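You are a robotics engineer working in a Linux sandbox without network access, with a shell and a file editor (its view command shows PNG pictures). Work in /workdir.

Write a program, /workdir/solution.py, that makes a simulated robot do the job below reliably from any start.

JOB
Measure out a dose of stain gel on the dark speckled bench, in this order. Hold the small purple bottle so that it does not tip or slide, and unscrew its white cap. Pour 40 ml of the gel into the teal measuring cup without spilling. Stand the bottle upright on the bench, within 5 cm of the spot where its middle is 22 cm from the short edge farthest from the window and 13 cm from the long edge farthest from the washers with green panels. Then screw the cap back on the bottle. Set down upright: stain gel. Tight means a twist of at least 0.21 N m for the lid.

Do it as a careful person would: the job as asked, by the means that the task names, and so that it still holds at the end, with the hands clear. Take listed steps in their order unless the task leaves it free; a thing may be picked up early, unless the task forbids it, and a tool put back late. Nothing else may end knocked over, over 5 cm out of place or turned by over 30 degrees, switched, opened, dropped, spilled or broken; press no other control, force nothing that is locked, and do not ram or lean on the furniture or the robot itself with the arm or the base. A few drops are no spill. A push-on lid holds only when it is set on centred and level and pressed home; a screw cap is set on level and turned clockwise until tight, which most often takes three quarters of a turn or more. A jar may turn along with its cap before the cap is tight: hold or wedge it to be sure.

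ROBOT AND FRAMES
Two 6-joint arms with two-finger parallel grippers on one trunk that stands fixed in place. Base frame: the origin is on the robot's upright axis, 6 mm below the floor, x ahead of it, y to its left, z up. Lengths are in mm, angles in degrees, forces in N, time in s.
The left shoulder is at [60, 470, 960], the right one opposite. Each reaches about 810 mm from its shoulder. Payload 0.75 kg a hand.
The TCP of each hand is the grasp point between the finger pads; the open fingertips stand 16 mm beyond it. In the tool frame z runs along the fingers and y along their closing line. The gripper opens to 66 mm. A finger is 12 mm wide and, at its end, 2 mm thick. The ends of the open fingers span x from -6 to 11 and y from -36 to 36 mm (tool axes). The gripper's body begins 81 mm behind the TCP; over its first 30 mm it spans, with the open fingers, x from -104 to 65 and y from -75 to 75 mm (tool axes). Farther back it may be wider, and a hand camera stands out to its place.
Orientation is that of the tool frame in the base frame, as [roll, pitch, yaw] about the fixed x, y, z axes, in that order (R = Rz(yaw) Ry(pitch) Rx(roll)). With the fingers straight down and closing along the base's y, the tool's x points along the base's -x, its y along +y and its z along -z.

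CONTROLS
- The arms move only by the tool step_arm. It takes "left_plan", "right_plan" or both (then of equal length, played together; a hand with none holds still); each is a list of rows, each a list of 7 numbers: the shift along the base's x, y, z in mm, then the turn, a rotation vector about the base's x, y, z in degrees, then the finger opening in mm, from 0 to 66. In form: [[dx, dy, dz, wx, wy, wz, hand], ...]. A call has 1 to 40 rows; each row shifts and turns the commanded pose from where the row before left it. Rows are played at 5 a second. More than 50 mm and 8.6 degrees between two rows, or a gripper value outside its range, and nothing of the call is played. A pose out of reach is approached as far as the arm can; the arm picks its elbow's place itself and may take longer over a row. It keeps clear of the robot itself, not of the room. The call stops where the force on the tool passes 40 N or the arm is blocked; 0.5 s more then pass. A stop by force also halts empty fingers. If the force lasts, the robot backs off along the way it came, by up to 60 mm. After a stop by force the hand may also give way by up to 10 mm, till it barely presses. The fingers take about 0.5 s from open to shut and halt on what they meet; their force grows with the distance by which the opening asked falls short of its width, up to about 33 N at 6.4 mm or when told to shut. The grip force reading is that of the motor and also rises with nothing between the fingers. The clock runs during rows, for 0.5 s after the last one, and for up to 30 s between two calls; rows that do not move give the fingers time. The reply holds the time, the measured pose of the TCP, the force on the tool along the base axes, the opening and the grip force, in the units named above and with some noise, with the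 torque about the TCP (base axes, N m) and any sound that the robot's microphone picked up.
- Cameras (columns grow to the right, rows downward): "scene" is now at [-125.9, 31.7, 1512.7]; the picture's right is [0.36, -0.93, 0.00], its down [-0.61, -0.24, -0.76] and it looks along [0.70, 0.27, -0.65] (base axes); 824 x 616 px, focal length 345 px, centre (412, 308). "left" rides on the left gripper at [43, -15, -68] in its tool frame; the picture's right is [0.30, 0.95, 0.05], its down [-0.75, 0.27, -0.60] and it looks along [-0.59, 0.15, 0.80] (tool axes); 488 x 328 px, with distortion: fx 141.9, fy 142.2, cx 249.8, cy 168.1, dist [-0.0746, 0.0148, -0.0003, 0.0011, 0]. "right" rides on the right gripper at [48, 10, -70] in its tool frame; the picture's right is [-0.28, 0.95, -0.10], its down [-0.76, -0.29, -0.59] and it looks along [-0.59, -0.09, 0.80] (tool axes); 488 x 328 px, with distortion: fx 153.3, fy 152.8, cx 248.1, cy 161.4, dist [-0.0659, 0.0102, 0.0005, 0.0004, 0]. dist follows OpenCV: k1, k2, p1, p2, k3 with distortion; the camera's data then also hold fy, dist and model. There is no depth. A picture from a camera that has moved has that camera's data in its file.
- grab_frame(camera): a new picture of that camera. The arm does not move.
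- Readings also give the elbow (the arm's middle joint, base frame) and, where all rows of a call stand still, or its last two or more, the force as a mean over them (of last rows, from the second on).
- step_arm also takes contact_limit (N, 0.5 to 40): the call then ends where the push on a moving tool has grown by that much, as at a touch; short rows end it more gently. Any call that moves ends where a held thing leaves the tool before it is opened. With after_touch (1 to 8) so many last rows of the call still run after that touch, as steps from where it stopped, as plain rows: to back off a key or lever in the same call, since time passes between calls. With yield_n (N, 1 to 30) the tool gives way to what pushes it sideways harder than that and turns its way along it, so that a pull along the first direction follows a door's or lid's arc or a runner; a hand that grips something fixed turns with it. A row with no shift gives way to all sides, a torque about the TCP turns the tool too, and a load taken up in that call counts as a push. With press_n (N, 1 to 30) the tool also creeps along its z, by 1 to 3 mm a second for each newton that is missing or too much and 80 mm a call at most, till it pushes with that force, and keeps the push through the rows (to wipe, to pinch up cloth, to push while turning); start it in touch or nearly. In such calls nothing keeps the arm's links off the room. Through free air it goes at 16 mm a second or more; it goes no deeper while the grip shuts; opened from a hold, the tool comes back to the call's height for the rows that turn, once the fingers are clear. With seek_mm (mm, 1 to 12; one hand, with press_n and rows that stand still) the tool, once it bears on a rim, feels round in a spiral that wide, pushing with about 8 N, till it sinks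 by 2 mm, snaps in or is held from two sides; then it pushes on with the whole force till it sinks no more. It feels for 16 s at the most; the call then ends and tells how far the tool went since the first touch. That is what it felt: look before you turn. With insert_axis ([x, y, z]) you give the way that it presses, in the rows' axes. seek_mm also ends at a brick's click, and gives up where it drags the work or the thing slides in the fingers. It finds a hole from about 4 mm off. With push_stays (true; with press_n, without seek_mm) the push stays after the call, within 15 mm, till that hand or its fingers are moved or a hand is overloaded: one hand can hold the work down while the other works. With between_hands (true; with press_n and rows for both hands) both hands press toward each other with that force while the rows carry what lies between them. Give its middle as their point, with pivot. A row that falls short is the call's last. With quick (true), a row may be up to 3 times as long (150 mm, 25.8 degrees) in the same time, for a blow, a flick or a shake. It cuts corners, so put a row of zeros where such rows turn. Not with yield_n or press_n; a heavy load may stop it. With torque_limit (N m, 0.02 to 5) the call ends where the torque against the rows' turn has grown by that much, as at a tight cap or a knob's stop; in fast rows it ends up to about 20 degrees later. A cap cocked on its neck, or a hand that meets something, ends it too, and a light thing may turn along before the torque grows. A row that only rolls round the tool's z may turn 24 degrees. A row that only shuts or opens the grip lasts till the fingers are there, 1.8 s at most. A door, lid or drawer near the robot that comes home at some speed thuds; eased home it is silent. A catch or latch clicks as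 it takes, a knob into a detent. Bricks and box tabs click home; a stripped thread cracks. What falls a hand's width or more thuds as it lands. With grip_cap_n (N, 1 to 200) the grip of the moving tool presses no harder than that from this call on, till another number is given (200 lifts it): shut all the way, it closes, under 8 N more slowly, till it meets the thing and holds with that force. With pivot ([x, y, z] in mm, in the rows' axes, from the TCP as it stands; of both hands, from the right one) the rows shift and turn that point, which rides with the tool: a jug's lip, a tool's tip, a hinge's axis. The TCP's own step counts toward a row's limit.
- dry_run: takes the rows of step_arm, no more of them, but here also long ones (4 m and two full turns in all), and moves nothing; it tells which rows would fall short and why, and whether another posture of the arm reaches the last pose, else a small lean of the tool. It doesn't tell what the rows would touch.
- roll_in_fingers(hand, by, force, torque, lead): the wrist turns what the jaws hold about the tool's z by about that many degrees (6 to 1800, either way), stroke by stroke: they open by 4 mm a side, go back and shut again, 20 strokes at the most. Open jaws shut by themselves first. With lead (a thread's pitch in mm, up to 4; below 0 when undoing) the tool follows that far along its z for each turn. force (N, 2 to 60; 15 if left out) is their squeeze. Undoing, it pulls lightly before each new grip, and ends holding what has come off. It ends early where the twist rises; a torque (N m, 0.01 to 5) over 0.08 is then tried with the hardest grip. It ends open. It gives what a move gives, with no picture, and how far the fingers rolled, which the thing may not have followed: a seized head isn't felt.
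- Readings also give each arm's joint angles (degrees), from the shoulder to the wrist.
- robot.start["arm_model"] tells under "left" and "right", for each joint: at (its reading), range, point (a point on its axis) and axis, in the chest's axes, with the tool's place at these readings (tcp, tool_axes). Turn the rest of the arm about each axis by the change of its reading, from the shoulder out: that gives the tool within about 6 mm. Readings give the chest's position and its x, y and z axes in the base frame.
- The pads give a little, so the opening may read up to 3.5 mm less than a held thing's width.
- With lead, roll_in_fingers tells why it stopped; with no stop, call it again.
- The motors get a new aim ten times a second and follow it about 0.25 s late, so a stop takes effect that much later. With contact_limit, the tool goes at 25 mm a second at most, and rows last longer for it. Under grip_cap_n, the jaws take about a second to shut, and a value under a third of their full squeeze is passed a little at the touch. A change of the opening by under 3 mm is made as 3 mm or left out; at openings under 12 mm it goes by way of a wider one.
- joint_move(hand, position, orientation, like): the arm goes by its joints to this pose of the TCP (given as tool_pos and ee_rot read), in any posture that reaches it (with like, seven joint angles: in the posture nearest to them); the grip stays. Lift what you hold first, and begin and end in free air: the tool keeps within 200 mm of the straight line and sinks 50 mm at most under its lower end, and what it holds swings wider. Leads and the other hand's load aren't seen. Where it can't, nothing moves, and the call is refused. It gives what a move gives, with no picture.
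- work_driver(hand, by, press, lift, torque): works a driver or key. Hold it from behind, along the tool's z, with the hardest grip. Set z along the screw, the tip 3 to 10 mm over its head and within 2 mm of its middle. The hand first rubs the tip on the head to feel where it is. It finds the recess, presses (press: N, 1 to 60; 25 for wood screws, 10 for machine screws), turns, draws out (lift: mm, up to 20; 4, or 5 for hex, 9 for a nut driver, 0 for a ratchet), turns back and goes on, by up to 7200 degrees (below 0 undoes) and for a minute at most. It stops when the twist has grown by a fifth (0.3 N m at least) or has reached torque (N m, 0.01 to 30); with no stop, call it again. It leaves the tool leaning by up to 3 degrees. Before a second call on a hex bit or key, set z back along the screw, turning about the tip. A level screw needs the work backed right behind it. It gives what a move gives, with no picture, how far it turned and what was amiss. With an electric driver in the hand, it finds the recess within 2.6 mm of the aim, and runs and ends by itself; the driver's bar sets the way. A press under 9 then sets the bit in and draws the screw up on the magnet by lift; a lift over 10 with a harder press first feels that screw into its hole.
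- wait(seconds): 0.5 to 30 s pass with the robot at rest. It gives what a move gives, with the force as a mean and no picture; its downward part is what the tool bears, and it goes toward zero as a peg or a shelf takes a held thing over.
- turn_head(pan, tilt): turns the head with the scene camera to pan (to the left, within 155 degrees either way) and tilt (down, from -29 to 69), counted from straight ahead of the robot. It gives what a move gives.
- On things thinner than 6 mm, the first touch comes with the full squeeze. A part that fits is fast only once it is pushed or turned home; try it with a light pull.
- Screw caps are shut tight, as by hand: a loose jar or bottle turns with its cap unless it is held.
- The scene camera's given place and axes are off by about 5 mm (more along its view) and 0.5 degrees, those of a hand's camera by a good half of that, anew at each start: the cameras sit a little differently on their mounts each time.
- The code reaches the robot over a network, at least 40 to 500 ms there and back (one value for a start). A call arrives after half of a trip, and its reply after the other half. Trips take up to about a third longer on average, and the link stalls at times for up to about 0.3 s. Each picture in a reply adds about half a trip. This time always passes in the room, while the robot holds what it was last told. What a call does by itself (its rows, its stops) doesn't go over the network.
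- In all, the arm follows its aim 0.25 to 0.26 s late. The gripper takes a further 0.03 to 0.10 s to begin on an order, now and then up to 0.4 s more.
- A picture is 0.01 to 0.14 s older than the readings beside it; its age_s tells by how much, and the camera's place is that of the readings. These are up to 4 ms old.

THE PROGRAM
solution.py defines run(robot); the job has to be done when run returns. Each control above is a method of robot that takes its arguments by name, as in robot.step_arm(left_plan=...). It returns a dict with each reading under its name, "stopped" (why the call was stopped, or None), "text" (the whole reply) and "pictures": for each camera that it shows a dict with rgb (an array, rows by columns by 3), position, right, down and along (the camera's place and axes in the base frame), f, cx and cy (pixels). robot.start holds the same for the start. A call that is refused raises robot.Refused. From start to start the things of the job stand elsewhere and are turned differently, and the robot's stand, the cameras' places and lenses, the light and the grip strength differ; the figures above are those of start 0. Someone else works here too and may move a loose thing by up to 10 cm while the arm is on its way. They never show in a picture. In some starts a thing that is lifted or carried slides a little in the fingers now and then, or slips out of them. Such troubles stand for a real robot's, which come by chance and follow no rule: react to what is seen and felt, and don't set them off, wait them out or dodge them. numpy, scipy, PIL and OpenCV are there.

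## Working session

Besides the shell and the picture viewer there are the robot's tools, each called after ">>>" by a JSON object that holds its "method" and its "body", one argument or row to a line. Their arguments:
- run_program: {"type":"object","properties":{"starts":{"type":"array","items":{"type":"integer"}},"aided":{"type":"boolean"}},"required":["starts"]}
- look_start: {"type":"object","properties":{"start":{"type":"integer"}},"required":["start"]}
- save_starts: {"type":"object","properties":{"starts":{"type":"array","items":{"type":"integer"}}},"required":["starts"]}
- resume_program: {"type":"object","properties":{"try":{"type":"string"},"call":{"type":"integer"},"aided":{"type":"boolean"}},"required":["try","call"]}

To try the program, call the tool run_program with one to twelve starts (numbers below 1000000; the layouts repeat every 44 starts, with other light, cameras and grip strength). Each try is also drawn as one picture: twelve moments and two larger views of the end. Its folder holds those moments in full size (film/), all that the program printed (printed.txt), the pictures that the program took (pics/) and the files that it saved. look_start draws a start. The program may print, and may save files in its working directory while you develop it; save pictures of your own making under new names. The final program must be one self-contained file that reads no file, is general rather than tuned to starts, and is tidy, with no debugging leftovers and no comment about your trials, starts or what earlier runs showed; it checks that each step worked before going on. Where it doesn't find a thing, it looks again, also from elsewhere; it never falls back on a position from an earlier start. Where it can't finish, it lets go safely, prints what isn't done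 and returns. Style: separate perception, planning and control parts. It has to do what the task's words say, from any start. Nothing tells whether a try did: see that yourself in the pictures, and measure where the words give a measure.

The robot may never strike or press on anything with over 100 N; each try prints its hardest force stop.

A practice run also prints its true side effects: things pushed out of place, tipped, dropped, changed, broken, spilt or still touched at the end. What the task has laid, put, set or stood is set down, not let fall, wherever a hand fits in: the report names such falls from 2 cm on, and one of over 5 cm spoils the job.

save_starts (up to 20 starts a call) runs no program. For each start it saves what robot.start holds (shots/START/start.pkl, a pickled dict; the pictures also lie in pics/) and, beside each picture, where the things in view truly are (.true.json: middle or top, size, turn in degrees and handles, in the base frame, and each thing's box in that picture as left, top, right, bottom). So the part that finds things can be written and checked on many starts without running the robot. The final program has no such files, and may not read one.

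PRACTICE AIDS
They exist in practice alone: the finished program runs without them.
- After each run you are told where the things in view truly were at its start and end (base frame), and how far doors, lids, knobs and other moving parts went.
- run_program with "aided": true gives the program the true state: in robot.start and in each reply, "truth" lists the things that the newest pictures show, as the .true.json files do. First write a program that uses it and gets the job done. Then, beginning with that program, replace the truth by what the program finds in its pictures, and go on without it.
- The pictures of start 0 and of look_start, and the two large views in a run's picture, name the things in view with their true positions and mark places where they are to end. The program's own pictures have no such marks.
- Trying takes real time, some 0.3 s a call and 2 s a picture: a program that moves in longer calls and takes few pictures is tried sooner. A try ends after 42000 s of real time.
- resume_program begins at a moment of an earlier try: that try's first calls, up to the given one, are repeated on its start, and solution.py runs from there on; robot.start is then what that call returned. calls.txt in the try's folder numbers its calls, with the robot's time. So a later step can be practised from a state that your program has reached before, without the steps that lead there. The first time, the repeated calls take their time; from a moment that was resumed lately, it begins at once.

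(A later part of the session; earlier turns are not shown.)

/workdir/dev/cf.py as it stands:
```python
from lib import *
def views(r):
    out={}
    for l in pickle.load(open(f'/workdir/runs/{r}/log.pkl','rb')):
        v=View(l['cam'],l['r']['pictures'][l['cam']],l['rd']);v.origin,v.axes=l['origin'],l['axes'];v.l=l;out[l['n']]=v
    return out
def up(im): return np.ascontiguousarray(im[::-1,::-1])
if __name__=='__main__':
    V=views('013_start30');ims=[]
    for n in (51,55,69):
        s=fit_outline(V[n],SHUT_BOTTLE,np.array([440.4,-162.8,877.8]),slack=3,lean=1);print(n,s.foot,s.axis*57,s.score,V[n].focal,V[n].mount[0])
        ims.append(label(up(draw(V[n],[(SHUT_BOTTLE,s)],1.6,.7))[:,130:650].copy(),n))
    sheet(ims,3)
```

```bash
cd /workdir; cat src/5_job.py
```

```text
# =============================================================================
# The job
# =============================================================================

DOSE, SPOT_RADIUS = 40.0, 50.0
LEAST_SCORE = {"bottle": 0.33, "cup": 0.5, "close": 0.25}  # shares of an outline that are believed
BODY_WIDTH, CAP_WIDTH, EMPTY_WIDTH = (33.0, 48.0), (16.0, 30.0), 8.0
FULL_GRIP, TIGHTENING_GRIP, TIGHT_TWIST = 200.0, 22.0, 0.24
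TOO_AWKWARD = 3.5


def between(value, limits):
    return limits[0] < value < limits[1]


class Scene:
    """Where the bench and the things on it are."""

    def __init__(self, rig):
        self.rig, self.survey = rig, rig.survey
        self.pan = rig.reading["head pan, tilt"][0]
        self.shapes = {"bottle": SHUT_BOTTLE, "cup": CUP}
        self.overviews, self.calibrated = [], set()
        self.corner = self.clutter = None

    @property
    def bottle(self):
        return self.survey.place("bottle")

    @property
    def cup(self):
        return self.survey.place("cup")

    @property
    def goal(self):
        return self.corner + self.survey.room @ GOAL

    @property
    def posts(self):
        return np.vstack([posts_at(self.cup, 33.0, CUP_RIM), posts_at(self.clutter, 11.0, 48.0)])

    @property
    def places(self):
        return free_places(self.corner, self.survey.room, self.posts)

    def scan(self):
        """Pictures from the head, ever farther to either side of the work."""
        for aside in (0, -20, 20, -55, 55, -100, 100):
            yield self.rig.gaze(self.pan + aside)

    def find_window(self):
        views = []
        for asides in ((0, -60, 60), (-130, 130)):
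            views += [self.rig.gaze(self.pan + aside) for aside in asides]
            heading = window_heading(views)
            if heading is not None:
                self.survey["heading"] = heading
                self.survey.note_lines(views[0], 0.5)
                return self.survey.solve()
        raise Trouble("the window isn't to be seen")

    def spot(self, view, name):
        """A thing in a picture from the head, or None, and whether it has left its known place."""
        seen = find_upright(view, self.shapes[name], np.array([500.0, 0.0, self.survey.height]), 900)
        if seen is None or seen.score < LEAST_SCORE[name]:
            return None, False
        known = self.survey.place(name)
        return seen, known is not None and norm(np.cross(unit(seen.foot - view.origin), seen.foot - known)) > 12

    def find(self, *names):
        missing = list(names)
        for view in self.scan():
            for name in list(missing):
                seen, moved = self.spot(view, name)
                if seen is not None:
                    self.survey.note_thing(view, name, seen, moved)
                    missing.remove(name)
            if not missing:
                return self.survey.solve()
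        raise Trouble(f"the {missing[0]} isn't to be seen standing on the bench")

    def has_changed(self, *names):
        """Whether one of these things, which an arm may hide, shows clearly in a new place."""
        view, changed = self.rig.look("scene"), False
        for name in names:
            seen, moved = self.spot(view, name)
            if moved and seen.score > LEAST_SCORE[name] + 0.08:
                self.survey.note_thing(view, name, seen, moved)
                self.survey.solve()
                changed = True
        return changed

    def map_bench(self):
        views = [self.survey.correct(view) for view in self.overviews]
        self.corner = find_bench_corner(views, self.survey.room, self.cup)
        if self.corner is None:
            self.corner = find_bench_corner(list(self.scan()), self.survey.room, self.cup)
        if self.corner is None:
            raise Trouble("the bench's corner isn't to be seen")
        if self.clutter is None:
            self.clutter = find_clutter(views[0], self.corner, self.survey.room, self.cup)
        self.clutter[:, 2] = self.survey.height

    def explore(self):
        self.find_window()
        self.find("bottle", "cup")
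        self.pan = bearing(self.bottle + self.cup)
        self.overviews = [self.rig.gaze(self.pan + aside, tilt) for aside, tilt in ((0, 45), (-25, 52), (12, 56))]
        self.map_bench()

    def calibrate(self, arm):
        """Learn how an arm's readings are off, from what its camera shows in several poses."""
        count = 0
        for _ in range(3):
            views = [arm.look()]
            for joints in survey_poses(arm.hand, self.bottle, self.posts):
                arm.swing(joints)
                views.append(arm.look())
            arm.park()
            for doubt in (5.0, 1.0):
                for view in views:
                    self.survey.note_lines(view, doubt)
                self.survey.solve()
            self.find("bottle", "cup")
            for view, (name, shape) in itertools.product(views[1:], self.shapes.items()):
                seen = find_upright(self.survey.correct(view), shape, self.survey.place(name), 42, 20)
                if seen is not None and seen.score > LEAST_SCORE[name] + 0.08:
                    self.survey.note_thing(view, name, seen)
                    count += name == "bottle"
            self.survey.solve()
            if count >= 4:
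                break
        self.calibrated.add(arm.hand)
        self.map_bench()


class Job:
    """One hand, the holder, has the bottle and pours; the other, the turner, works the cap."""

    def __init__(self, robot):
        self.rig = Rig(robot)
        self.scene = Scene(self.rig)
        self.holder, self.turner = self.rig.arms.values()
        self.hold, self.skew = None, np.zeros(3)  # skew: by how much the two arms' reckonings differ
        self.poured, self.content = 0.0, FULL_BOTTLE
        self.tilt, self.unread = DRY_TILT, False  # the last tip, and whether its portion is still to be measured

    @property
    def shape(self):
        return self.scene.shapes["bottle"]

    @property
    def hand_gap(self):
        return self.turner.pose[0][2] - self.holder.pose[0][2]

    # ---- the bottle ----

    def choose_hands(self):
        def cost(hand):
            pour = plan_pour(hand, USUAL_LOAD, self.scene.cup, self.scene.posts)
            hold = plan_at_goal(plan_hold, hand, self.scene.goal, self.scene.posts)
            return 2 * pour.cost + min(hold.cost, TOO_AWKWARD)

        hand = min(HANDS, key=cost)
        self.holder, self.turner = self.rig.arms[hand], self.rig.arms[OTHER[hand]]

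    def come_over(self, arm, pose):
        arm.swing(hover(arm.hand, *pose, max(self.scene.survey.height + 175, pose[0][2] + 35)))

    @staticmethod
    def come_down(arm, pose):
        arm.go(pose[0] + 35 * UP, pose[1], within=15)
        arm.go(*pose, within=6)

    def withdraw(self, arm):
        if arm.parked:
            return
        tcp, axes = arm.pose
        tcp = tcp - 55 * unit(flat(axes[:, 2])) + 10 * UP
        arm.go(tcp, axes, within=15, stride=10)
        arm.go(tcp + 45 * UP, axes, within=25)
        arm.swing(hover(arm.hand, tcp, axes, self.scene.survey.height + 215))
        arm.park()

    def see_bottle(self, arm, foot):
        """The standing bottle near a point, as a hand's camera shows it, or None."""
        seen = find_upright(arm.look(), self.shape, foot, 24, 6)
        return seen if seen is not None and seen.score > LEAST_SCORE["close"] else None

    def close_on_bottle(self, arm, foot, heading):
        """Close in on the bottle by sight and shut the fingers; tells whether they hold it."""
        for _ in range(5):
            seen = self.see_bottle(arm, foot)
            if seen is None:
                return False
            foot = seen.foot
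            tcp, axes = body_grip(foot, heading)
            miss = (tcp - arm.pose[0]) @ about_z(heading)
            if norm(miss / [3.0, 2.5, 4.0]) < 1:
                break
            if abs(miss[1]) > 5 and miss[0] > 30:
                arm.go(*body_grip(foot, heading, miss[0]), within=4)
            arm.go(tcp, axes, stride=10)
        arm.grip(0.0, grip_cap_n=FULL_GRIP)
        if not between(arm.width, BODY_WIDTH):
            arm.grip(OPEN)
            return False
        arm.load = arm.as_load(track(arm.look(), self.shape, foot, UP, BODY_GRIP))
        return True

    def grasp_bottle(self, arm, plan):
        ready = body_grip(plan.foot, plan.heading, 60, 8)
        arm.opening = OPEN
        self.come_over(arm, ready)
        if self.scene.has_changed("bottle", "cup"):
            return False
        self.come_down(arm, ready)
        return not self.scene.has_changed("cup") and self.close_on_bottle(arm, plan.foot, plan.heading)

    def hold_bottle(self):
        """Have the holder take the bottle where it stands, unless it has it."""
        arm, scene = self.holder, self.scene
        if arm.load or (not arm.parked and self.close_on_bottle(arm, self.hold.foot, self.hold.heading)):
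            return
        for _ in range(4):
            self.withdraw(arm)
            scene.find("bottle", "cup")
            self.hold = plan_hold(arm.hand, scene.bottle, scene.posts)
            if self.hold.cost > TOO_AWKWARD:
                self.hold = plan_grasp(arm.hand, scene.bottle, scene.posts)
            if self.grasp_bottle(arm, self.hold):
                return
        raise Trouble("the bottle couldn't be taken again")

    def check_load(self, arm):
        """Note how the bottle sits in the fingers; unless they have it by its body, give it up."""
        if between(arm.width, BODY_WIDTH):
            foot, axis = arm.carried
            seen = track_held(arm.look(), self.shape, foot, axis, BODY_GRIP)
            if seen.score > LEAST_SCORE["close"] and max(norm(seen.foot - foot), angle_between(seen.axis, axis)) > 2.5:
                arm.load = arm.as_load(seen)
            if norm(arm.load.foot) < BODY_GRIP + 16:
                return
        else:
            arm.load = Load(-LIP * arm.load.axis, arm.load.axis)
        if arm.width > EMPTY_WIDTH:
            self.put_aside(arm)
        arm.release(OPEN)
        self.withdraw(arm)
        raise Slipped("the bottle slipped in the fingers")

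    def lift_bottle(self, arm):
        for height in (30, CARRY_LIFT):
            rise = self.scene.survey.height + height - arm.carried[0][2]
            if rise > 14:
                arm.go(arm.pose[0] + rise * UP, arm.pose[1], within=14, stride=7)
                self.check_load(arm)

    def swing_bottle(self, arm, plan):
        above = flat(plan.foot) + (self.scene.survey.height + CARRY_LIFT) * UP
        arm.swing(inverse(arm.hand, *upright_pose(arm.load, above, plan.heading)), step=4)

    def carry_bottle(self, arm, plan, height):
        """Bring the bottle, upright, to a height above a planned place."""
        self.lift_bottle(arm)
        self.swing_bottle(arm, plan)
        self.check_load(arm)
        arm.go(*upright_pose(arm.load, plan.foot + height * UP, plan.heading), within=6, stride=14)
        self.check_load(arm)

    def lower_bottle(self, arm, place):
        """Lower the bottle until the bench bears it, and open the fingers; gives its foot."""
        bench = self.scene.survey.height
        if arm.carried[0][2] > bench + 14:
            arm.go(*upright_pose(arm.load, flat(place) + (bench + 12) * UP, arm.heading), within=5, stride=8)
        heights = [arm.carried[0][2] - bench]
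        for _ in range(20):
            arm.shift(-4 * UP, stride=2.1)
            heights.append(arm.carried[0][2] - bench)
            if len(heights) > 2 and heights[-1] < 6 and heights[-3] - heights[-1] < 3:
                break
        foot = arm.carried[0]
        arm.release(OPEN)
        return foot

    def put_aside(self, arm):
        """Set the bottle down right where it is, or else on a free part of the bench."""
        scene, place = self.scene, arm.carried[0]
        if place[2] > scene.survey.height + 20 and not is_free(place, scene.corner, scene.survey.room, scene.posts):
            plan = cheapest(plan_grasp(arm.hand, foot, scene.posts) for foot in scene.places)
            self.swing_bottle(arm, plan)
            place = plan.foot
        self.lower_bottle(arm, place)

    def bear_down(self):
        """Have the holder keep the bottle on the bench, if it stands there."""
        if self.holder.carried[0][2] < self.scene.survey.height + 20:
            self.holder.take_stock()
            self.holder.shift(-9 * UP)

    def stand_bottle(self, arm, plan):
        """Stand the bottle on a planned place; gives its foot."""
        self.carry_bottle(arm, plan, 30)
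        seen = self.see_bottle(arm, self.lower_bottle(arm, plan.foot))
        if seen is None:
            self.withdraw(arm)
            raise Slipped("the bottle doesn't stand where it was set down")
        return seen.foot

    def take_bottle(self):
        """Get hold of the bottle, after moving it if both hands can't work on it where it stands."""
        scene = self.scene
        for _ in range(12):
            self.choose_hands()
            holder = self.holder
            here = plan_hold(holder.hand, scene.bottle, scene.posts)
            better = cheapest(plan_hold(holder.hand, place, scene.posts) for place in scene.places)
            grasps = {arm: plan_grasp(arm.hand, scene.bottle, scene.posts) for arm in (holder, self.turner)}
            carrier = min(grasps, key=lambda arm: grasps[arm].cost)
            aloft = min(here.cost, better.cost) > 1.5 and carrier is holder
            stays = aloft or here.cost < better.cost + 0.5
            self.hold = grasps[holder] if aloft else here
            unready = [arm for arm in (grasps if stays else [carrier]) if arm.hand not in scene.calibrated]
            if unready:
                scene.calibrate(unready[-1])
                continue
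            if stays and self.grasp_bottle(holder, self.hold):
                return
            if not stays and self.grasp_bottle(carrier, grasps[carrier]):
                self.stand_bottle(carrier, plan_grasp(carrier.hand, better.foot, scene.posts))
            self.withdraw(holder if stays else carrier)
            scene.find("bottle", "cup")
        raise Trouble("the bottle couldn't be taken")

    def present_bottle(self):
        """Lift the held bottle between the arms if the turner can't get at it; tells whether it did."""
        if isinstance(self.hold, Hold):
            return False
        self.hold = plan_hold_aloft(self.holder.hand, self.scene.survey.height + 60, self.scene.posts)
        self.carry_bottle(self.holder, self.hold, 0)
        return True

    # ---- the cap ----

    def see_held_bottle(self):
        """Note how far from the holder's reckoning the turner's camera shows the bottle's top."""
        view, (foot, axis) = self.turner.look(), self.holder.carried
        seen = track(view, SHUT_BOTTLE, foot + self.skew, axis, CAP_GRIP)
        wider = find_upright(view, SHUT_BOTTLE, foot + self.skew, 36, 12)
        if wider is not None and wider.score > seen.score + 0.03:
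< truncated lines 353-357 >
...e("the cap isn't on the bottle")
        self.skew = seen.foot - foot + CAP_GRIP * (seen.axis - axis)

    def on_bottle(self, height):
        """A point on the held bottle's axis, by the turner's reckoning."""
        foot, axis = self.holder.carried
        return foot + self.skew + height * axis

    def find_cap(self):
        """Bring the turner's open fingers round the cap by sight; gives the way from the holder to the cap."""
        for _ in range(4):
            self.see_held_bottle()
            if norm(self.on_bottle(CAP_GRIP) - self.turner.pose[0]) < 6:
                break
            self.turner.go(self.on_bottle(CAP_GRIP), side_grip(self.hold.outer, 0.0), within=3, stride=10)
        return self.on_bottle(CAP_GRIP) - self.holder.pose[0]

    def sweep(self, centre, heading, pitch):
        """Swing the turner round a point to a heading; gives the angle that it has turned."""
        turner = self.turner
        turner.take_stock()
        tcp, start = turner.pose[0], heading + wrap(turner.heading - heading)
        shares = np.linspace(0, 1, int(abs(heading - start) / 5) + 2)[1:]
        turner.follow((tcp + s * (centre - tcp), side_grip(start + s * (heading - start), pitch)) for s in shares)
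        return abs(wrap(turner.heading - start))

    def stroke(self, to_cap, start, end, grip):
        """Take the cap at one heading and turn it to another; gives the angle."""
        turner, centre = self.turner, self.holder.pose[0] + to_cap
        pitch = stroke_pitch(turner.hand, centre)
        self.sweep(centre, start, pitch)
        if norm(turner.pose[0] - centre) > 3:
            turner.go(centre, side_grip(start, pitch), within=3)
        turner.grip(0.0, grip_cap_n=grip)
        if not between(turner.width, CAP_WIDTH) or not between(self.holder.width, BODY_WIDTH):
            raise Trouble("the fingers missed the cap or lost the bottle")
        return self.sweep(flat(centre) + (turner.pose[0][2] + THREAD_LEAD * (end - start) / 360) * UP, end, pitch)

    def cap_lifts(self):
        """Pull lightly on the cap, and tell whether the hands part."""
        before = self.hand_gap
        self.turner.take_stock()
        for _ in range(3):
            self.turner.shift(11 * UP, stride=4)
            if self.hand_gap - before > 7:
                self.turner.shift(40 * UP)
                return True
        self.turner.shift(-33 * UP, stride=8)
        return False

    def cap_comes_off(self, to_cap):
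        """After the hands have parted, tell whether the turner has the cap alone; else put things back."""
        holder, turner = self.holder, self.turner
        if not between(turner.width, CAP_WIDTH):
            return False
        if not hangs_from(turner.look(), turner.pose[0]):
            return True
        holder.release(OPEN)
        turner.go(self.hold.foot + BODY_GRIP * UP + to_cap, turner.pose[1], within=4, stride=6)
        if not self.close_on_bottle(holder, self.hold.foot, self.hold.heading):
            raise Slipped("the bottle slipped in the fingers")
        return False

    def check_cap(self):
        """Make sure that the turner has the cap, and see how it sits in the fingers."""
        turner = self.turner
        if turner.load is None or not between(turner.width, CAP_WIDTH):
            turner.load = None
            raise Trouble("the cap isn't in the fingers")
        seen = track(turner.look(), CAP, *turner.carried, 11.0)
        if seen.score > LEAST_SCORE["close"]:
            turner.load = turner.as_load(seen)

    def unscrew(self):
        """Turn the cap stroke by stroke until it lifts off."""
        turner, hold = self.turner, self.hold
        ready = cap_grip(self.holder.carried[0], hold.outer, 55)
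        turner.opening = AJAR
        self.bear_down()
        self.come_over(turner, ready)
        to_cap, turned = None, 0.0
        while True:
            if to_cap is None:
                self.come_down(turner, ready)
                to_cap = self.find_cap()
            turned += self.stroke(to_cap, hold.low, hold.high, FULL_GRIP)
            if turned > 240 and self.cap_lifts():
                if self.cap_comes_off(to_cap):
                    break
                to_cap = None
            turner.release(AJAR)
            if turned > 1200:
                raise Trouble("the cap doesn't come off")
        tcp, axes = turner.pose
        turner.go(tcp + 10 * UP - 60 * axes[:, 2], axes, within=15)
        turner.load = Load((CAP_SEAT + THREAD_LEAD - CAP_GRIP) * UP @ axes, UP @ axes)
        self.scene.shapes["bottle"] = OPEN_BOTTLE
        self.check_cap()
        turner.park()

    def cap_offset(self):
        """The way from the bottle's mouth to the rim of the held cap."""
        holder, turner = self.holder, self.turner
        offset, self.skew = sight_cap_and_neck(holder.look(), turner.look(), holder.carried, turner.carried, self.skew)
        return offset

    def centre_cap(self, heading):
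        """Bring the cap over the neck by sight; gives what is left of its offset, and the level tool axes."""
        turner = self.turner
        tcp, axes = upright_pose(turner.load, self.on_bottle(LIP + 20), heading)
        turner.go(tcp, axes, within=4, stride=8)
        offset = self.cap_offset()
        for _ in range(6):
            if norm((offset - 11 * UP) @ about_z(heading) / [1.3, 2.5, 10.0]) < 1:
                break
            turner.take_stock()
            turner.line(turner.pose[0] - offset + 11 * UP, axes, stride=4)
            offset = self.cap_offset()
        return offset, axes

    def seat_cap(self):
        """Set the cap on the neck, and make sure that it has sunk to the thread and hides it."""
        holder, turner = self.holder, self.turner
        heading = min(self.hold.outer + SHORT_STROKE, self.hold.high)
        ready = cap_grip(self.on_bottle(0), heading, 50, 45)
        self.come_over(turner, ready)
        self.come_down(turner, ready)
        for _ in range(6):
            self.check_cap()
            offset, axes = self.centre_cap(heading)
            mouth = turner.aimed_pose[0] + axes @ turner.load.foot - offset
            for pose in hooking_poses(turner.hand, turner.load, axes, mouth, offset[2]):
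                turner.line(*pose, stride=1.5, swing=2)
            offset = turner.carried[0] - self.on_bottle(LIP)
            sunk = offset[2] < -9 and norm(flat(offset)) < 12
            if sunk and wears_cap(turner.look(), self.on_bottle(0), holder.carried[1]):
                self.scene.shapes["bottle"] = SHUT_BOTTLE
                return
            turner.shift(55 * UP)
            turner.go(*ready, within=6)
        raise Trouble("the cap doesn't go onto the neck")

    def tighten(self):
        """Turn the cap until it resists twice running; the light grip slips before the thread can strip."""
        turner, hold = self.turner, self.hold
        self.bear_down()
        turner.relax()
        turned = self.sweep(turner.pose[0] - 3 * UP, hold.low, turner.pitch)
        rim, axis = turner.carried
        to_cap, twists, firm = rim + (CAP_GRIP - CAP_SEAT - 2) * axis - self.holder.pose[0], [], 0
        turner.release(AJAR)
        while firm < 2:
            if turned > 900:
                raise Trouble("the cap doesn't feel tight")
            start = min(hold.low + 30, hold.high) if firm else hold.high
            turned += self.stroke(to_cap, start, hold.low, TIGHTENING_GRIP if turned < 600 else FULL_GRIP)
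            twists.append(turner.twist)
            firm = firm + 1 if twists[-1] - np.median(twists[:3]) > TIGHT_TWIST and turned > 240 else 0
            turner.release(AJAR)

    # ---- the dose ----

    def see_cup(self, cup, tilt, depth):
        """Carry the bottle beside the cup's expected place; gives the cup as seen from there, or None."""
        arm, posts = self.holder, self.scene.posts
        pour = plan_pour(arm.hand, arm.load, cup, posts)
        if pour.cost > TOO_AWKWARD:
            raise Trouble("the cup is out of reach")
        peek = plan_peek(arm.hand, arm.view, arm.load, cup, posts, inverse(arm.hand, pour.tcp, pour.axes), tilt, depth)
        arm.swing(inverse(arm.hand, peek.tcp, peek.axes), step=3)
        self.check_load(arm)
        return find_upright(arm.view, CUP, cup, 24, 9, favour=0.04)

    def reach_cup(self):
        """The cup's place, as the holder sees it."""
        arm, scene = self.holder, self.scene
        for _ in range(3):
            seen = self.see_cup(scene.cup, LOOK_TILT, CUP_RIM)
            if seen is not None:
                return seen.foot
            aside = body_grip(scene.cup, bearing(scene.cup - SHOULDER[arm.hand]), 180)
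            arm.swing(hover(arm.hand, *aside, scene.survey.height + 200), step=4)
            scene.find("cup")
        raise Trouble("the cup isn't to be seen from the hand")

    def tip_to(self, tilt):
        """Roll the bottle to a tilt, the last of the way slowly, hold it there a moment and roll it back."""
        arm = self.holder

        def roll_through(tilts):
            start, axes = arm.aim, arm.pose[1]
            arm.play([start + roll_to_tilt(arm.hand, axes, arm.load, t) * np.eye(6)[5] for t in tilts])

        def tilt_now():
            return angle_between(arm.carried[1], UP)

        roll_through([*np.arange(tilt_now(), tilt - 5, 3.0)[1:], *np.arange(tilt - 5, tilt - 0.5), *[tilt] * 9])
        self.tilt, self.unread = tilt_now(), True
        roll_through([*np.arange(self.tilt - 2, PEEK_TILT, -4.0), PEEK_TILT])

    def pour_portion(self, cup):
        """Pour a portion that stays short of the dose, unless the cup has been moved; tells whether it did."""
        arm = self.holder
        pour = plan_pour(arm.hand, arm.load, cup, self.scene.posts)
        axes = tilted(arm.hand, pour.axes, arm.load, min(self.tilt, PEEK_TILT))
        arm.swing(inverse(arm.hand, pour.tcp + 45 * UP, axes), step=3)
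        self.check_load(arm)
        if self.scene.has_changed("cup"):
            return False
        arm.go(pour_pose(arm.hand, axes, arm.load, cup)[0], axes, within=7, stride=14)
        self.tip_to(plan_tilt(self.content, DOSE - self.poured))
        arm.take_stock()
        arm.shift(50 * UP, stride=14)
        return True

    def read_dose(self, cup):
        """Look into the cup and note how much it holds; gives its place."""
        for believable_drop in (2.5, 5.0, 10.0):
            seen = self.see_cup(cup, PEEK_TILT, 0)
            amount = seen and cup_volume(gel_level(self.holder.view, seen)) - self.poured
            if seen is not None and amount > -believable_drop:
                self.poured, self.unread = self.poured + amount, False
                self.content = content_after(self.tilt, max(amount, 0.0))
                return seen.foot
            cup = self.reach_cup()
        raise Trouble("the level in the cup isn't to be seen")

    # ---- the steps ----

    def open_bottle(self):
        if self.scene.corner is None:
            for arm in self.rig.arms.values():
                arm.unfold()
            self.scene.explore()
        else:
            self.let_go()
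            self.scene.find("bottle", "cup")
        self.take_bottle()
        aloft = self.present_bottle()
        self.unscrew()
        if not aloft:  # let the bottle settle upright before it is lifted
            self.hold = self.hold._replace(foot=self.lower_bottle(self.holder, self.holder.carried[0]))

    def pour(self):
        if self.shape is not OPEN_BOTTLE:
            raise Trouble("the bottle isn't open")
        self.hold_bottle()
        self.scene.has_changed("cup")
        self.lift_bottle(self.holder)
        cup = self.reach_cup()
        for _ in range(14):
            cup = self.read_dose(cup) if self.unread or self.pour_portion(cup) else self.reach_cup()
            if self.poured > DOSE - 1.3:
                break
        if abs(self.poured - DOSE) > 4:
            raise Trouble(f"the cup holds {self.poured:.0f} ml")

    def stand_at_goal(self):
        if self.hold is None:
            raise Trouble("the bottle wasn't found")
        self.retire_turner()
        self.hold_bottle()
        where = self.holder.hand, self.scene.goal, self.scene.posts
        plan = plan_at_goal(plan_hold, *where)
        if plan.cost > TOO_AWKWARD or self.shape is SHUT_BOTTLE:
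            plan = plan_at_goal(plan_grasp, *where)
        self.hold = plan._replace(foot=self.stand_bottle(self.holder, plan))

    def close_bottle(self):
        if self.shape is not OPEN_BOTTLE:
            raise Trouble("the cap wasn't taken off")
        self.check_cap()
        self.hold_bottle()
        self.present_bottle()
        self.seat_cap()
        self.tighten()

    def return_bottle(self):
        """Bring the bottle back to its spot if it had to be lifted to be closed."""
        if self.hold is not None and norm(self.hold.foot - self.scene.goal) > SPOT_RADIUS - 5:
            self.stand_at_goal()

    def let_go(self):
        """Set down whatever is still held, and take the hands away."""
        self.retire_turner()
        if self.holder.load:
            self.put_aside(self.holder)
        self.withdraw(self.holder)
        if self.turner.load:
            self.lay_cap_down()

    def retire_turner(self):
        if not self.turner.load and self.turner.opening < AJAR:
            self.turner.release(AJAR)
        self.withdraw(self.turner)

    def lay_cap_down(self):
        turner, scene = self.turner, self.scene
        posts = np.vstack([scene.posts, posts_at(self.hold.foot, 25.0, LIP)])
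        _, tcp, axes = plan_lay_down(turner.hand, free_places(scene.corner, scene.survey.room, posts), posts)
        turner.swing(inverse(turner.hand, tcp + 150 * UP, axes))
        turner.go(tcp, axes, within=4, stride=10)
        turner.release(AJAR)
        turner.go(tcp + 150 * UP, axes, within=25)
        turner.park()

    def check_result(self):
        if self.hold is not None:
            self.scene.find("bottle", "cup")
            if norm(self.scene.bottle - self.scene.goal) > SPOT_RADIUS:
                raise Trouble("the bottle stands too far from its spot")


def run(robot):
    job = Job(robot)
    steps = [("unscrewing the cap", job.open_bottle), ("pouring 40 ml", job.pour),
             ("standing the bottle on its spot", job.stand_at_goal), ("screwing the cap on", job.close_bottle),
             ("bringing the bottle back to its spot", job.return_bottle), ("taking the hands away", job.let_go),
             ("leaving bottle and cup in place", job.check_result)]
    for task, step in steps:
        for tries_left in (2, 1, 0):
            try:
                step()
                break
            except (Trouble, robot.Refused) as trouble:
                if not (isinstance(trouble, Slipped) and tries_left):
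                    print(f"Not done: {task} ({trouble}).")
                    break
    print(f"The cup holds about {job.poured:.0f} ml.")
```

```bash
cd /workdir; ls runs | tail -14; cat runs/022_start33/printed.txt | cut -c1-220 | tail -75; cat dev/dbg.py
```

```text
020_start8
021_start13
022_start17
022_start29
022_start31
022_start32
022_start33
022_start36
022_start37
022_start38
022_start40
022_start41
022_start42
022_start43
Not done: pouring 40 ml (the cup holds 46 ml).
The cup holds about 46 ml.


# ---- development only ----
import pickle, time, traceback
np.set_printoptions(precision=1, suppress=True, linewidth=220)
LOG, TRUTH, MOV = [], {}, []
_F = open('dbg.txt', 'w')
def dbg(*a): print(*a, file=_F); _F.flush()
def thing(r, name):
    for x in r.get('truth') or []:
        if x['name'] == name and (name != 'lid' or x['size'][0] < 27): return x
def _call(self, control, **a):
    r = self.reading = getattr(self.robot, control)(**a); self.n = getattr(self, 'n', 1) + 1
    extra = [l for l in r['text'].split('\n') if not l.startswith(('left_', 'right_', 't:', 'chest', 'head', 'left joints', 'right joints', 'truth'))]
    for h in HANDS:
        if h + '_plan' in a or a.get('hand') == h:
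            s = self.arms[h]; p, R = s.pose; p2, R2 = s.aimed_pose
            MOV.append(dict(n=self.n, h=h, rows=len(a.get(h+'_plan', [])), cmd=s.command, aim=s.aim, lead=s.lead, trim=s.trim, off=s.offsets, load=s.load and tuple(s.load), q=s.motors, r={k: x for k, x in r.items() if k not in ('text', 'truth', 'pictures')}))
            dbg(f"  #{self.n} {control[:4]}{len(a.get(h+'_plan', []))} t={r['t']} {h[0]} p={p} e={p-p2} er={turn_vector(R@R2.T)} F={np.array(r[h+'_ft_force'])} M={r[h+'_moment']} w={r[h+'_grip_width']} g={r[h+'_grasp_force']} q={s.motors.round()}", r['stopped'] or '', extra or '')
def _look(self, camera):
    r = self.robot.grab_frame(camera=camera); self.n = getattr(self, 'n', 1) + 1
    v = self.survey.correct(View(camera, r['pictures'][camera], self.reading))
    LOG.append(dict(n=self.n, cam=camera, r=r, rd=self.reading, origin=v.origin, axes=v.axes, poses={h: a.pose for h, a in self.arms.items()}, loads={h: a.load and tuple(a.load) for h, a in self.arms.items()}))
    ts = [t for t in (thing(r, n) for n in ('stain gel bottle', 'lid', 'measuring cup')) if t]
    TRUTH.update({t['name']: t for t in ts})
    dbg(f'  #{self.n} look', camera, *[(t['name'][:3], t['centre'], t['yaw'], t['tilt'], {k: x for k, x in t.items() if k not in ('name', 'centre', 'yaw', 'tilt', 'size', 'box', 'foot_top_z')} or '') for t in ts])
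    return v
Rig.call, Rig.look = _call, _look
def _fmt(x):
    if isinstance(x, Sighting): return f'S({x.foot} {x.axis[:2]*57} {x.score:.2f})'
    if isinstance(x, tuple): return '(' + ' '.join(_fmt(y) for y in x) + ')'
    if isinstance(x, np.ndarray) and x.shape == (3, 3): return f'R(h{bearing(x[:,2]):.0f} p{angle_between(x[:,2],UP)-90:.0f})'
    if isinstance(x, float): return f'{x:.2f}'
    return str(x)
def _trace(owner, name):
    f = owner[name] if isinstance(owner, dict) else getattr(owner, name)
    def g(*a, **k):
        r = f(*a, **k); dbg('>', name, _fmt(r), f'T{time.time()-_T0:.0f}' if r is None else ''); return r
    owner.__setitem__(name, g) if isinstance(owner, dict) else setattr(owner, name, g)
_T0 = time.time()
for _n in 'find_upright gel_level plan_peek plan_at_goal track find_bench_corner plan_tilt content_after window_heading'.split(): _trace(globals(), _n)
for _c in (Job, Scene):
    for _n, _f in list(vars(_c).items()):
        if callable(_f) and _n not in ('__init__', 'scan', 'spot', 'come_over', 'come_down', 'see_bottle', 'release_cap', 'sweep', 'check_load'): _trace(_c, _n)
_tighten = Job.tighten
def _tighten2(self):
    try: _tighten(self)
    finally: self.turner.look()
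Job.tighten = _tighten2
_solve = Survey.solve
def _solve2(self):
    _solve(self); pickle.dump(dict(state=self.state, slots=self.slots), open('survey.pkl', 'wb'))
Survey.solve = _solve2
_run = run
def run(robot):
    try: _run(robot)
    except Exception: dbg(traceback.format_exc()); print(traceback.format_exc()[-600:])
    finally: pickle.dump(LOG, open('log.pkl', 'wb')); pickle.dump(MOV, open('mov.pkl', 'wb'))
```

```bash
cd /workdir; cat src/4_control.py; cat dev/pr.py dev/v2.py dev/res.py
```

```text
# =============================================================================
# Control
# =============================================================================

PLAY = np.array([0.12, 1.0, 0.35, 0.3, 0.3, 0.2])  # how far friction keeps each joint behind its aim
MOST_TRIM = np.array([1.0, 1.8, 1.8, 3.0, 3.0, 3.0])  # bounds the push on whatever is in the way
PARKED = np.array([0.0, -25.0, 130.0, 0.0, -20.0, 0.0])


def droop(motors):
    """How far the arm's weight bends its joints."""
    return np.array([0.0, 1.4 / 600, 0.0, 0.0, 0.0, 0.0]) * norm(flat(forward("left", motors)[0] - SHOULDER["left"]))


class Trouble(Exception):
    """A step of the job can't be finished."""


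class Slipped(Trouble):
    """The fingers have lost their hold on the bottle, which has to be taken anew."""


class Rig:
    """The robot with its latest reading, its two arms and its calibration."""

    def __init__(self, robot):
        self.robot, self.survey = robot, Survey()
        self.reading = robot.wait(seconds=0.5)
        self.arms = {hand: Arm(self, hand) for hand in HANDS}

    def call(self, control, **arguments):
        self.reading = getattr(self.robot, control)(**arguments)

    def look(self, camera):
        picture = self.robot.grab_frame(camera=camera)["pictures"][camera]
        return self.survey.correct(View(camera, picture, self.reading))

    def gaze(self, pan, tilt=38.0):
        self.call("turn_head", pan=float(np.clip(pan, -150, 150)), tilt=tilt)
        return self.look("scene")


class Arm:
    """One arm, moved in calibrated poses and aimed ahead by the play of its joints."""

    def __init__(self, rig, hand):
        self.rig, self.hand = rig, hand
        self.opening, self.load, self.view = OPEN, None, None
        self.count_from(self.motors)

    @property
    def motors(self):
        return read_joints(self.rig.reading, self.hand)

    @property
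    def offsets(self):
        return self.rig.survey.offsets(self.hand)

    @property
    def pose(self):
        return forward(self.hand, self.motors + self.offsets)

    @property
    def aimed_pose(self):
        return forward(self.hand, self.aim + self.offsets)

    @property
    def heading(self):
        return bearing(self.pose[1][:, 2])

    @property
    def pitch(self):
        return angle_between(self.pose[1][:, 2], UP) - 90.0

    @property
    def parked(self):
        return np.abs(self.motors - PARKED).max() < 15

    @property
    def width(self):
        return self.rig.reading[self.hand + "_grip_width"]

    @property
    def twist(self):
        return self.rig.reading[self.hand + "_moment"][2]

    @property
    def carried(self):
        """Foot and axis of the held thing."""
        tcp, axes = self.pose
        return tcp + axes @ self.load.foot, axes @ self.load.axis

    def as_load(self, sighting):
        """A sighted thing in the tool frame; the fingers keep it square to their closing line."""
        tcp, axes = self.pose
        return Load((sighting.foot - tcp) @ axes, unit(sighting.axis @ axes * [1, 0, 1]))

    def look(self):
        self.view = self.rig.look(self.hand)
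        return self.view

    def count_from(self, command):
        self.command, self.aim = command, command + droop(command)
        self.lead, self.trim = np.zeros((2, 6))

    def take_stock(self):
        """Count further moves from where the arm has got to."""
        self.aim = self.motors
        lag = self.command + droop(self.aim) - self.trim - self.aim
        self.lead = np.clip(lag, -PLAY, PLAY)
        self.trim = np.clip(self.trim + lag - self.lead, -MOST_TRIM, MOST_TRIM)

    def rows_to(self, motors):
        self.aim, self.lead = motors, np.clip(self.lead + 8 * (motors - self.aim), -PLAY, PLAY)
        command = motors + self.lead + self.trim - droop(motors)
        command = np.clip(command, [-170, -90, ELBOW_CRANK + 12, -172, -110, -172], 172)
        (tcp, axes), (next_tcp, next_axes) = forward(self.hand, self.command), forward(self.hand, command)
        shift, spin = next_tcp - tcp, turn_vector(next_axes @ axes.T)
        count = int(max(norm(shift) / 48.0, norm(spin) / 8.4, np.abs(command - self.command).max() / 14.0)) + 1
        self.command = command
        return [np.hstack([shift / count, spin / count, self.opening]).tolist()] * count

    def play(self, path, **options):
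        """Pass through these motor angles; tells whether the arm got through without a stop."""
        rows = [row for motors in path for row in self.rows_to(motors)]
        for first in range(0, len(rows), 40):
            self.rig.call("step_arm", **{self.hand + "_plan": rows[first:first + 40]}, **options)
            if self.rig.reading["stopped"]:
                self.count_from(self.motors)
                return False
        return True

    def follow(self, poses, **options):
        path = [self.aim]
        for pose in poses:
            path.append(inverse(self.hand, *within_reach(self.hand, *pose), path[-1] + self.offsets) - self.offsets)
        return self.play(path[1:], **options)

    def line(self, tcp, axes, stride=18.0, swing=5.0):
        """Move straight on from the last aim."""
        start, start_axes = self.aimed_pose
        spin = turn_vector(axes @ start_axes.T)
        count = int(max(norm(tcp - start) / stride, norm(spin) / swing)) + 1
        shares = np.arange(1, count + 1) / count
        return self.follow([(start + s * (tcp - start), turn(s * spin) @ start_axes) for s in shares])

    def shift(self, step, stride=5.0):
        tcp, axes = self.aimed_pose
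        return self.line(tcp + step, axes, stride)

    def go(self, tcp, axes, within=2.0, stride=18.0):
        """Move through free air until the readings agree with the pose."""
        for _ in range(5):
            self.take_stock()
            if not self.line(tcp, axes, stride) or norm(self.pose[0] - tcp) < within:
                break

    def swing(self, joints, step=6.0):
        """Move all joints evenly to these angles."""
        self.take_stock()
        for count in itertools.count(2):
            path = np.linspace(self.aim, joints - self.offsets, count)
            poses = [forward(self.hand, q) for q in path]
            if np.abs(path[1] - path[0]).max() < 2 * step and all(
                    norm(b[0] - a[0]) < 6 * step and norm(turn_vector(b[1] @ a[1].T)) < step
                    for a, b in zip(poses, poses[1:])):
                return self.play(path[1:])

    def jump(self, motors):
        """Change the wrist's posture, which rows can't do."""
        tcp, axes = forward(self.hand, motors)
        side = SIDE[self.hand]
        self.rig.call("joint_move", hand=self.hand, position=tcp.tolist(),
                      orientation=Rotation.from_matrix(axes).as_euler("xyz", degrees=True).tolist(),
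                      like=np.insert(motors * [side, 1, 1, side, 1, side], 2, 0.0).tolist())
        self.count_from(motors)

    def unfold(self):
        """Go from the fingers pointing down to the parked pose, in which the wrist is bent up."""
        self.swing(PARKED + [0, 0, -5, 0, 32, 0])
        self.jump(PARKED)

    def park(self):
        self.swing(PARKED)

    def relax(self):
        """Stop pushing on whatever the hand or its load touches."""
        self.aim, self.lead = self.motors, np.zeros(6)
        self.play([self.aim])

    def grip(self, opening, **options):
        self.opening = opening
        self.play([self.aim] * 2, **options)

    def release(self, opening):
        self.relax()
        self.grip(opening)
        self.load = None
from v2 import *
import os
def portions(run):
    T=open(f'/workdir/runs/{run}/dbg.txt').read().split('\n');M={m['n']:m for m in pickle.load(open(f'/workdir/runs/{run}/mov.pkl','rb'))};out=[];ml=0
    for i,l in enumerate(T):
        if l.startswith('> plan_tilt'):
            m=M[int(re.search(r'#(\d+)',T[i+1]).group(1))];R=forward(m['h'],m['q']+m['off'])[1]
            g=[x for x in T[i:] if x.startswith('> gel_level')]
            if not g: break
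            new=cup_volume(float(g[0].split()[2]));out.append((float(l.split()[2]),angle_between(R@m['load'][1],UP),ml,new,m['rows']));ml=new
    return out
if __name__=='__main__':
    for r in sys.argv[1:]: print(r,' | '.join(f'{a:.1f}>{b:.1f}: {d-c:.1f} ={d:.1f}' for a,b,c,d,e in portions(r)))
from cf import *
import re
def levels(run):
    V=views(run);txt=open(f'/workdir/runs/{run}/dbg.txt').read().split('\n')
    for i,l in enumerate(txt):
        if l.startswith('> gel_level'):
            n=[int(re.search(r'#(\d+)',x).group(1)) for x in txt[:i] if ' look ' in x][-1]
            f=[x for x in txt[:i] if x.startswith('> find_upright')][-1];a=[float(x) for x in re.findall(r'-?\d+\.?\d*',f)]
            yield n,V[n],Sighting(np.array(a[:3]),unit(np.r_[a[3]/57,a[4]/57,1]),a[5],None),float(l.split()[2])
def pic(n,v,s,lv,sc=3):
    im=draw(v,[(CUP,s)],sc,.6);far=unit(flat(s.foot-v.origin))
    for a in (-40,40):
        u=v.project(s.foot+lv*UP+(CUP_WALL.radius(lv)-1.5)*(about_z(a)@far));cv2.circle(im,tuple(((u+.5)*sc).astype(int)),2,(0,0,255),-1)
    t=thing(v.l['r'],'measuring cup')
    return label(crop(im,v.project(s.foot+40*UP)*sc,300),f"{n} {cup_volume(lv):.1f} s{s.score} {(s.foot-t['centre']+[0,0,37.5]).round() if t else ''}")
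if __name__=='__main__':
    sheet([pic(*x) for r in sys.argv[1:] for x in list(levels(r))[-4:]],4)
# res.py RUN CALL -> /tmp/state.py with restore(robot)
from cf import *
import re,base64,zlib
run,n=sys.argv[1],int(sys.argv[2])
M=[m for m in pickle.load(open(f'/workdir/runs/{run}/mov.pkl','rb')) if m['n']<=n+1]
S=pickle.load(open(f'/workdir/runs/{run}/survey.pkl','rb'));arms={}
L=lambda x:np.asarray(x).tolist()
for h in HANDS:
    m=[m for m in M if m['h']==h and m['n']<=n][-1];ld=[m for m in M if m['h']==h][-1]['load']
    lk=[v.l for k,v in views(run).items() if k<=n][-1]
    if lk['n']>[m for m in M if m['h']==h][-1]['n']: ld=lk['loads'][h]
    w=m['r'][h+'_grip_width']
    arms[h]=dict(command=L(m['cmd']),aim=L(m['aim']),lead=L(m['lead']),trim=L(m['trim']),load=ld and L(ld),opening=0. if m['r'][h+'_grasp_force']>8 else 46. if w<50 else 66.)
open('/tmp/state.py','w').write(f'''
def restore(robot):
    job=Job(robot);sv=job.rig.survey
    sv.state=np.array({L(S['state'])});sv.slots={{k:np.array(v) for k,v in { {k:L(v) for k,v in S['slots'].items()} }.items()}};sv.guess=sv.state.copy();sv.doubt=np.full(len(sv.state),.05)
    for h,a in {arms}.items():
        A=job.rig.arms[h];A.command,A.aim,A.lead,A.trim=(np.array(a[k]) for k in ('command','aim','lead','trim'));A.opening=a['opening'];A.load=a['load'] and Load(*np.array(a['load']))
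    return job
''')
```

```bash
cd /workdir/dev; python pr.py 022_start33 022_start32 022_start36 022_start37 022_start38; python v2.py 022_start33; grep -n -A60 -m1 "plan_tilt" ../runs/022_start33/dbg.txt | grep -v "look\|find_upright\|plan_peek\|has_changed\|see_cup" | cut -c1-210 | tail -42
```

```text
022_start33 78.8>78.1: 0.0 =0.0 | 85.2>84.8: 0.0 =0.0 | 92.0>91.4: 27.0 =27.0 | 91.0>90.5: -0.8 =26.2 | 93.2>93.0: 0.0 =26.2 | 95.2>94.7: 20.2 =46.4
022_start32 78.8>78.4: 0.0 =0.0 | 85.5>85.1: 0.0 =0.0 | 92.2>92.3: 12.6 =12.6 | 94.5>94.5: 12.4 =24.9 | 95.2>95.1: 9.7 =34.7 | 96.0>95.6: 2.6 =37.3 | 96.5>96.1: 2.6 =39.8
022_start36 78.8>78.2: 0.0 =0.0 | 85.5>84.7: 11.8 =11.8 | 88.5>88.2: 17.0 =28.7 | 88.5>88.3: 3.8 =32.5 | 89.5>88.9: 3.9 =36.4 | 89.2>88.5: 1.3 =37.7 | 88.8>88.0: 0.9 =38.5 | 88.0>87.5: -0.4 =38.1 | 87.8>87.5: 0.4 =38.5 | 87.8>87.6: 0.4 =39.0
022_start37 78.8>78.3: 0.0 =0.0 | 85.5>85.4: 0.0 =0.0 | 92.5>91.8: 11.4 =11.4 | 94.5>94.2: 14.8 =26.2 | 95.2>94.9: 5.9 =32.1 | 95.8>95.4: 4.3 =36.4 | 96.5>96.4: 3.9 =40.3
022_start38 78.8>78.1: 0.2 =0.2 | 85.2>84.6: -0.2 =0.0 | 91.8>91.4: 23.7 =23.7 | 92.0>91.8: 8.0 =31.7 | 92.8>92.3: 6.4 =38.1 | 92.2>91.7: 0.4 =38.5 | 92.0>91.3: 0.0 =38.5 | 91.5>91.2: 0.4 =39.0
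318:> plan_tilt 78.75 
319-  #176 step19 t=304.7 r p=[ 501.5 -167.6  998.6] e=[-1.   0.4 -0.7] er=[-0.2  0.  -0. ] F=[ 0.9 -0.8  3.2] M=[-0.11, 0.07, 0.13] w=42.0 g=33.0 q=[ 45.  18. 119.  36. -50.  55.]  
320-  #177 step4 t=306.3 r p=[ 500.6 -167.1  998.3] e=[-1.9  0.9 -1. ] er=[-0.1  0.1  0.2] F=[2.2 3.4 2.6] M=[0.09, 0.09, -0.08] w=42.0 g=33.1 q=[ 45.  18. 119.  36. -49.  45.]  
321-> tip_to None T851
322-  #178 step4 t=307.9 r p=[ 501.5 -168.  1045.1] e=[ 0.8 -0.9 -3.2] er=[-0.   0.7 -0.5] F=[ -0.7   0.5 -12. ] M=[0.06, -0.41, -0.13] w=42.0 g=32.4 q=[ 45.  11. 117.  42. -42.  36.]  
323-> pour_portion True 
325-  #179 step6 t=310.2 r p=[ 496.8 -247.7 1068.3] e=[ 2.  -0.6  2.8] er=[-0.7 -0.  -1.1] F=[10.5  9.1 -4.5] M=[-0.1, -0.25, -0.25] w=42.0 g=32.4 q=[ 38.  -2. 120.  69. -26.   9.]  
327-> track S([ 487.7 -188.8 1041.7] [  7.1 -51.9] 0.44) 
330-> gel_level 3.30 
331-> content_after 88.75 
332-> read_dose [ 514.3 -238.   891.1] 
333-  #181 step7 t=313.2 r p=[ 501.3 -169.  1041.2] e=[-2.  -1.2 -5. ] er=[0.8 1.6 0.5] F=[-8.1 -9.   2.4] M=[-0.09, 0.42, 0.14] w=42.0 g=32.4 q=[ 45.  11. 117.  40. -41.  39.]  
335-> track S([ 490.1 -107.9 1016.7] [  9.1 -52.2] 0.49) 
339-  #184 step3 t=315.9 r p=[ 502.4 -169.4 1002.2] e=[-2.6  1.   0.8] er=[ 0.5 -0.3  0.9] F=[1.1 2.9 4.9] M=[-0.13, 0.43, 0.03] w=42.0 g=33.5 q=[ 44.  17. 120.  33. -49.  46.]  
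340-> plan_tilt 85.25 
341-  #185 step17 t=320.1 r p=[ 503.1 -171.8  999.5] e=[-1.9 -1.4 -1.9] er=[0.  0.1 0.3] F=[-0.6 -1.9  3.1] M=[-0.16, 0.44, 0.14] w=42.0 g=32.7 q=[ 44.  17. 120.  34. -49.  62.]  
342-  #186 step5 t=321.9 r p=[ 502.9 -169.9 1000.1] e=[-2.1  0.5 -1.3] er=[-0.  -0.2  0.9] F=[-1.3 -2.2  3.7] M=[-0.1, 0.35, 0.18] w=42.0 g=33.1 q=[ 44.  17. 120.  33. -49.  46.]  
343-> tip_to None T1500
344-  #187 step4 t=323.6 r p=[ 503.6 -171.  1047.4] e=[ 0.8 -1.1 -2.7] er=[-0.3  0.1 -0.3] F=[  0.6   0.6 -11.5] M=[0.05, -0.38, -0.12] w=42.0 g=33.0 q=[ 44.  11. 117.  39. -42.  38.]  
345-> pour_portion True 
347-  #188 step7 t=326.2 r p=[ 497.4 -251.3 1068.6] e=[ 1.7 -3.6  1.2] er=[-0.7  0.  -1.2] F=[ 8.7  8.9 -5.2] M=[-0.12, -0.27, -0.28] w=42.0 g=33.1 q=[ 37.  -3. 120.  69. -26.   9.]  
349-> track S([ 488.9 -191.4 1041.5] [  6.7 -51.9] 0.46) 
352-> gel_level 3.30 
353-> content_after 53.75 
354-> read_dose [ 514.2 -238.2  891.3] 
355-  #190 step7 t=329.1 r p=[ 503.  -169.5 1042.9] e=[-1.9  1.1 -3.7] er=[0.8 1.3 0.7] F=[-8.7 -9.5  1. ] M=[-0.1, 0.43, 0.14] w=42.0 g=32.2 q=[ 44.  11. 117.  39. -41.  39.]  
357-> track S([ 491.7 -107.8 1018.3] [  8.9 -52.2] 0.51) 
361-  #193 step3 t=331.9 r p=[ 502.7 -168.2 1004.8] e=[-2.2  2.4  3.2] er=[ 0.6 -0.3  1. ] F=[2.5 1.3 6.1] M=[-0.14, 0.41, 0.09] w=42.0 g=33.3 q=[ 44.  17. 119.  34. -49.  46.]  
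362-> plan_tilt 92.00 
363-  #194 step20 t=336.7 r p=[ 501.1 -168.  1001.4] e=[-3.8  2.6 -0.2] er=[0.  0.  0.8] F=[-3.5 -3.1  2.2] M=[0.08, -0.23, -0.15] w=41.8 g=33.2 q=[ 45.  17. 119.  34. -49.  69.]  
364-  #195 step7 t=338.9 r p=[ 501.7 -168.8 1002.1] e=[-3.2  1.7  0.5] er=[ 0.4 -0.4  0.7] F=[-4.4 -2.6  5. ] M=[-0.05, 0.48, 0.03] w=41.8 g=32.7 q=[ 44.  17. 119.  34. -49.  46.]  
365-> tip_to None T2472
366-  #196 step4 t=340.6 r p=[ 502.1 -168.5 1049.8] e=[ 0.4  0.3 -2.3] er=[-0.4  0.   0.2] F=[ -0.5   1.6 -11.5] M=[0.06, -0.39, -0.13] w=41.8 g=32.9 q=[ 44.  11. 117.  39. -42.  38.]  
367-> pour_portion True 
369-  #197 step7 t=343.1 r p=[ 497.8 -251.9 1069.5] e=[ 2.2 -3.7  1.9] er=[-0.6 -0.4 -1.4] F=[10.4  9.3 -2.8] M=[-0.11, -0.31, -0.29] w=41.8 g=32.8 q=[ 37.  -3. 120.  68. -26.  10.]  
371-> track S([ 489.7 -191.7 1042.7] [  6.4 -52. ] 0.45) 
374-> gel_level 16.60 
375-> content_after 34.25 
376-> read_dose [ 514.1 -238.1  891.5] 
377-  #199 step7 t=346.3 r p=[ 502.4 -167.4 1043.6] e=[-2.3  3.1 -3.1] er=[0.4 0.9 0.9] F=[-7.3 -6.1  2.3] M=[-0.11, 0.46, 0.12] w=41.8 g=32.7 q=[ 44.  11. 117.  39. -42.  39.]  
```

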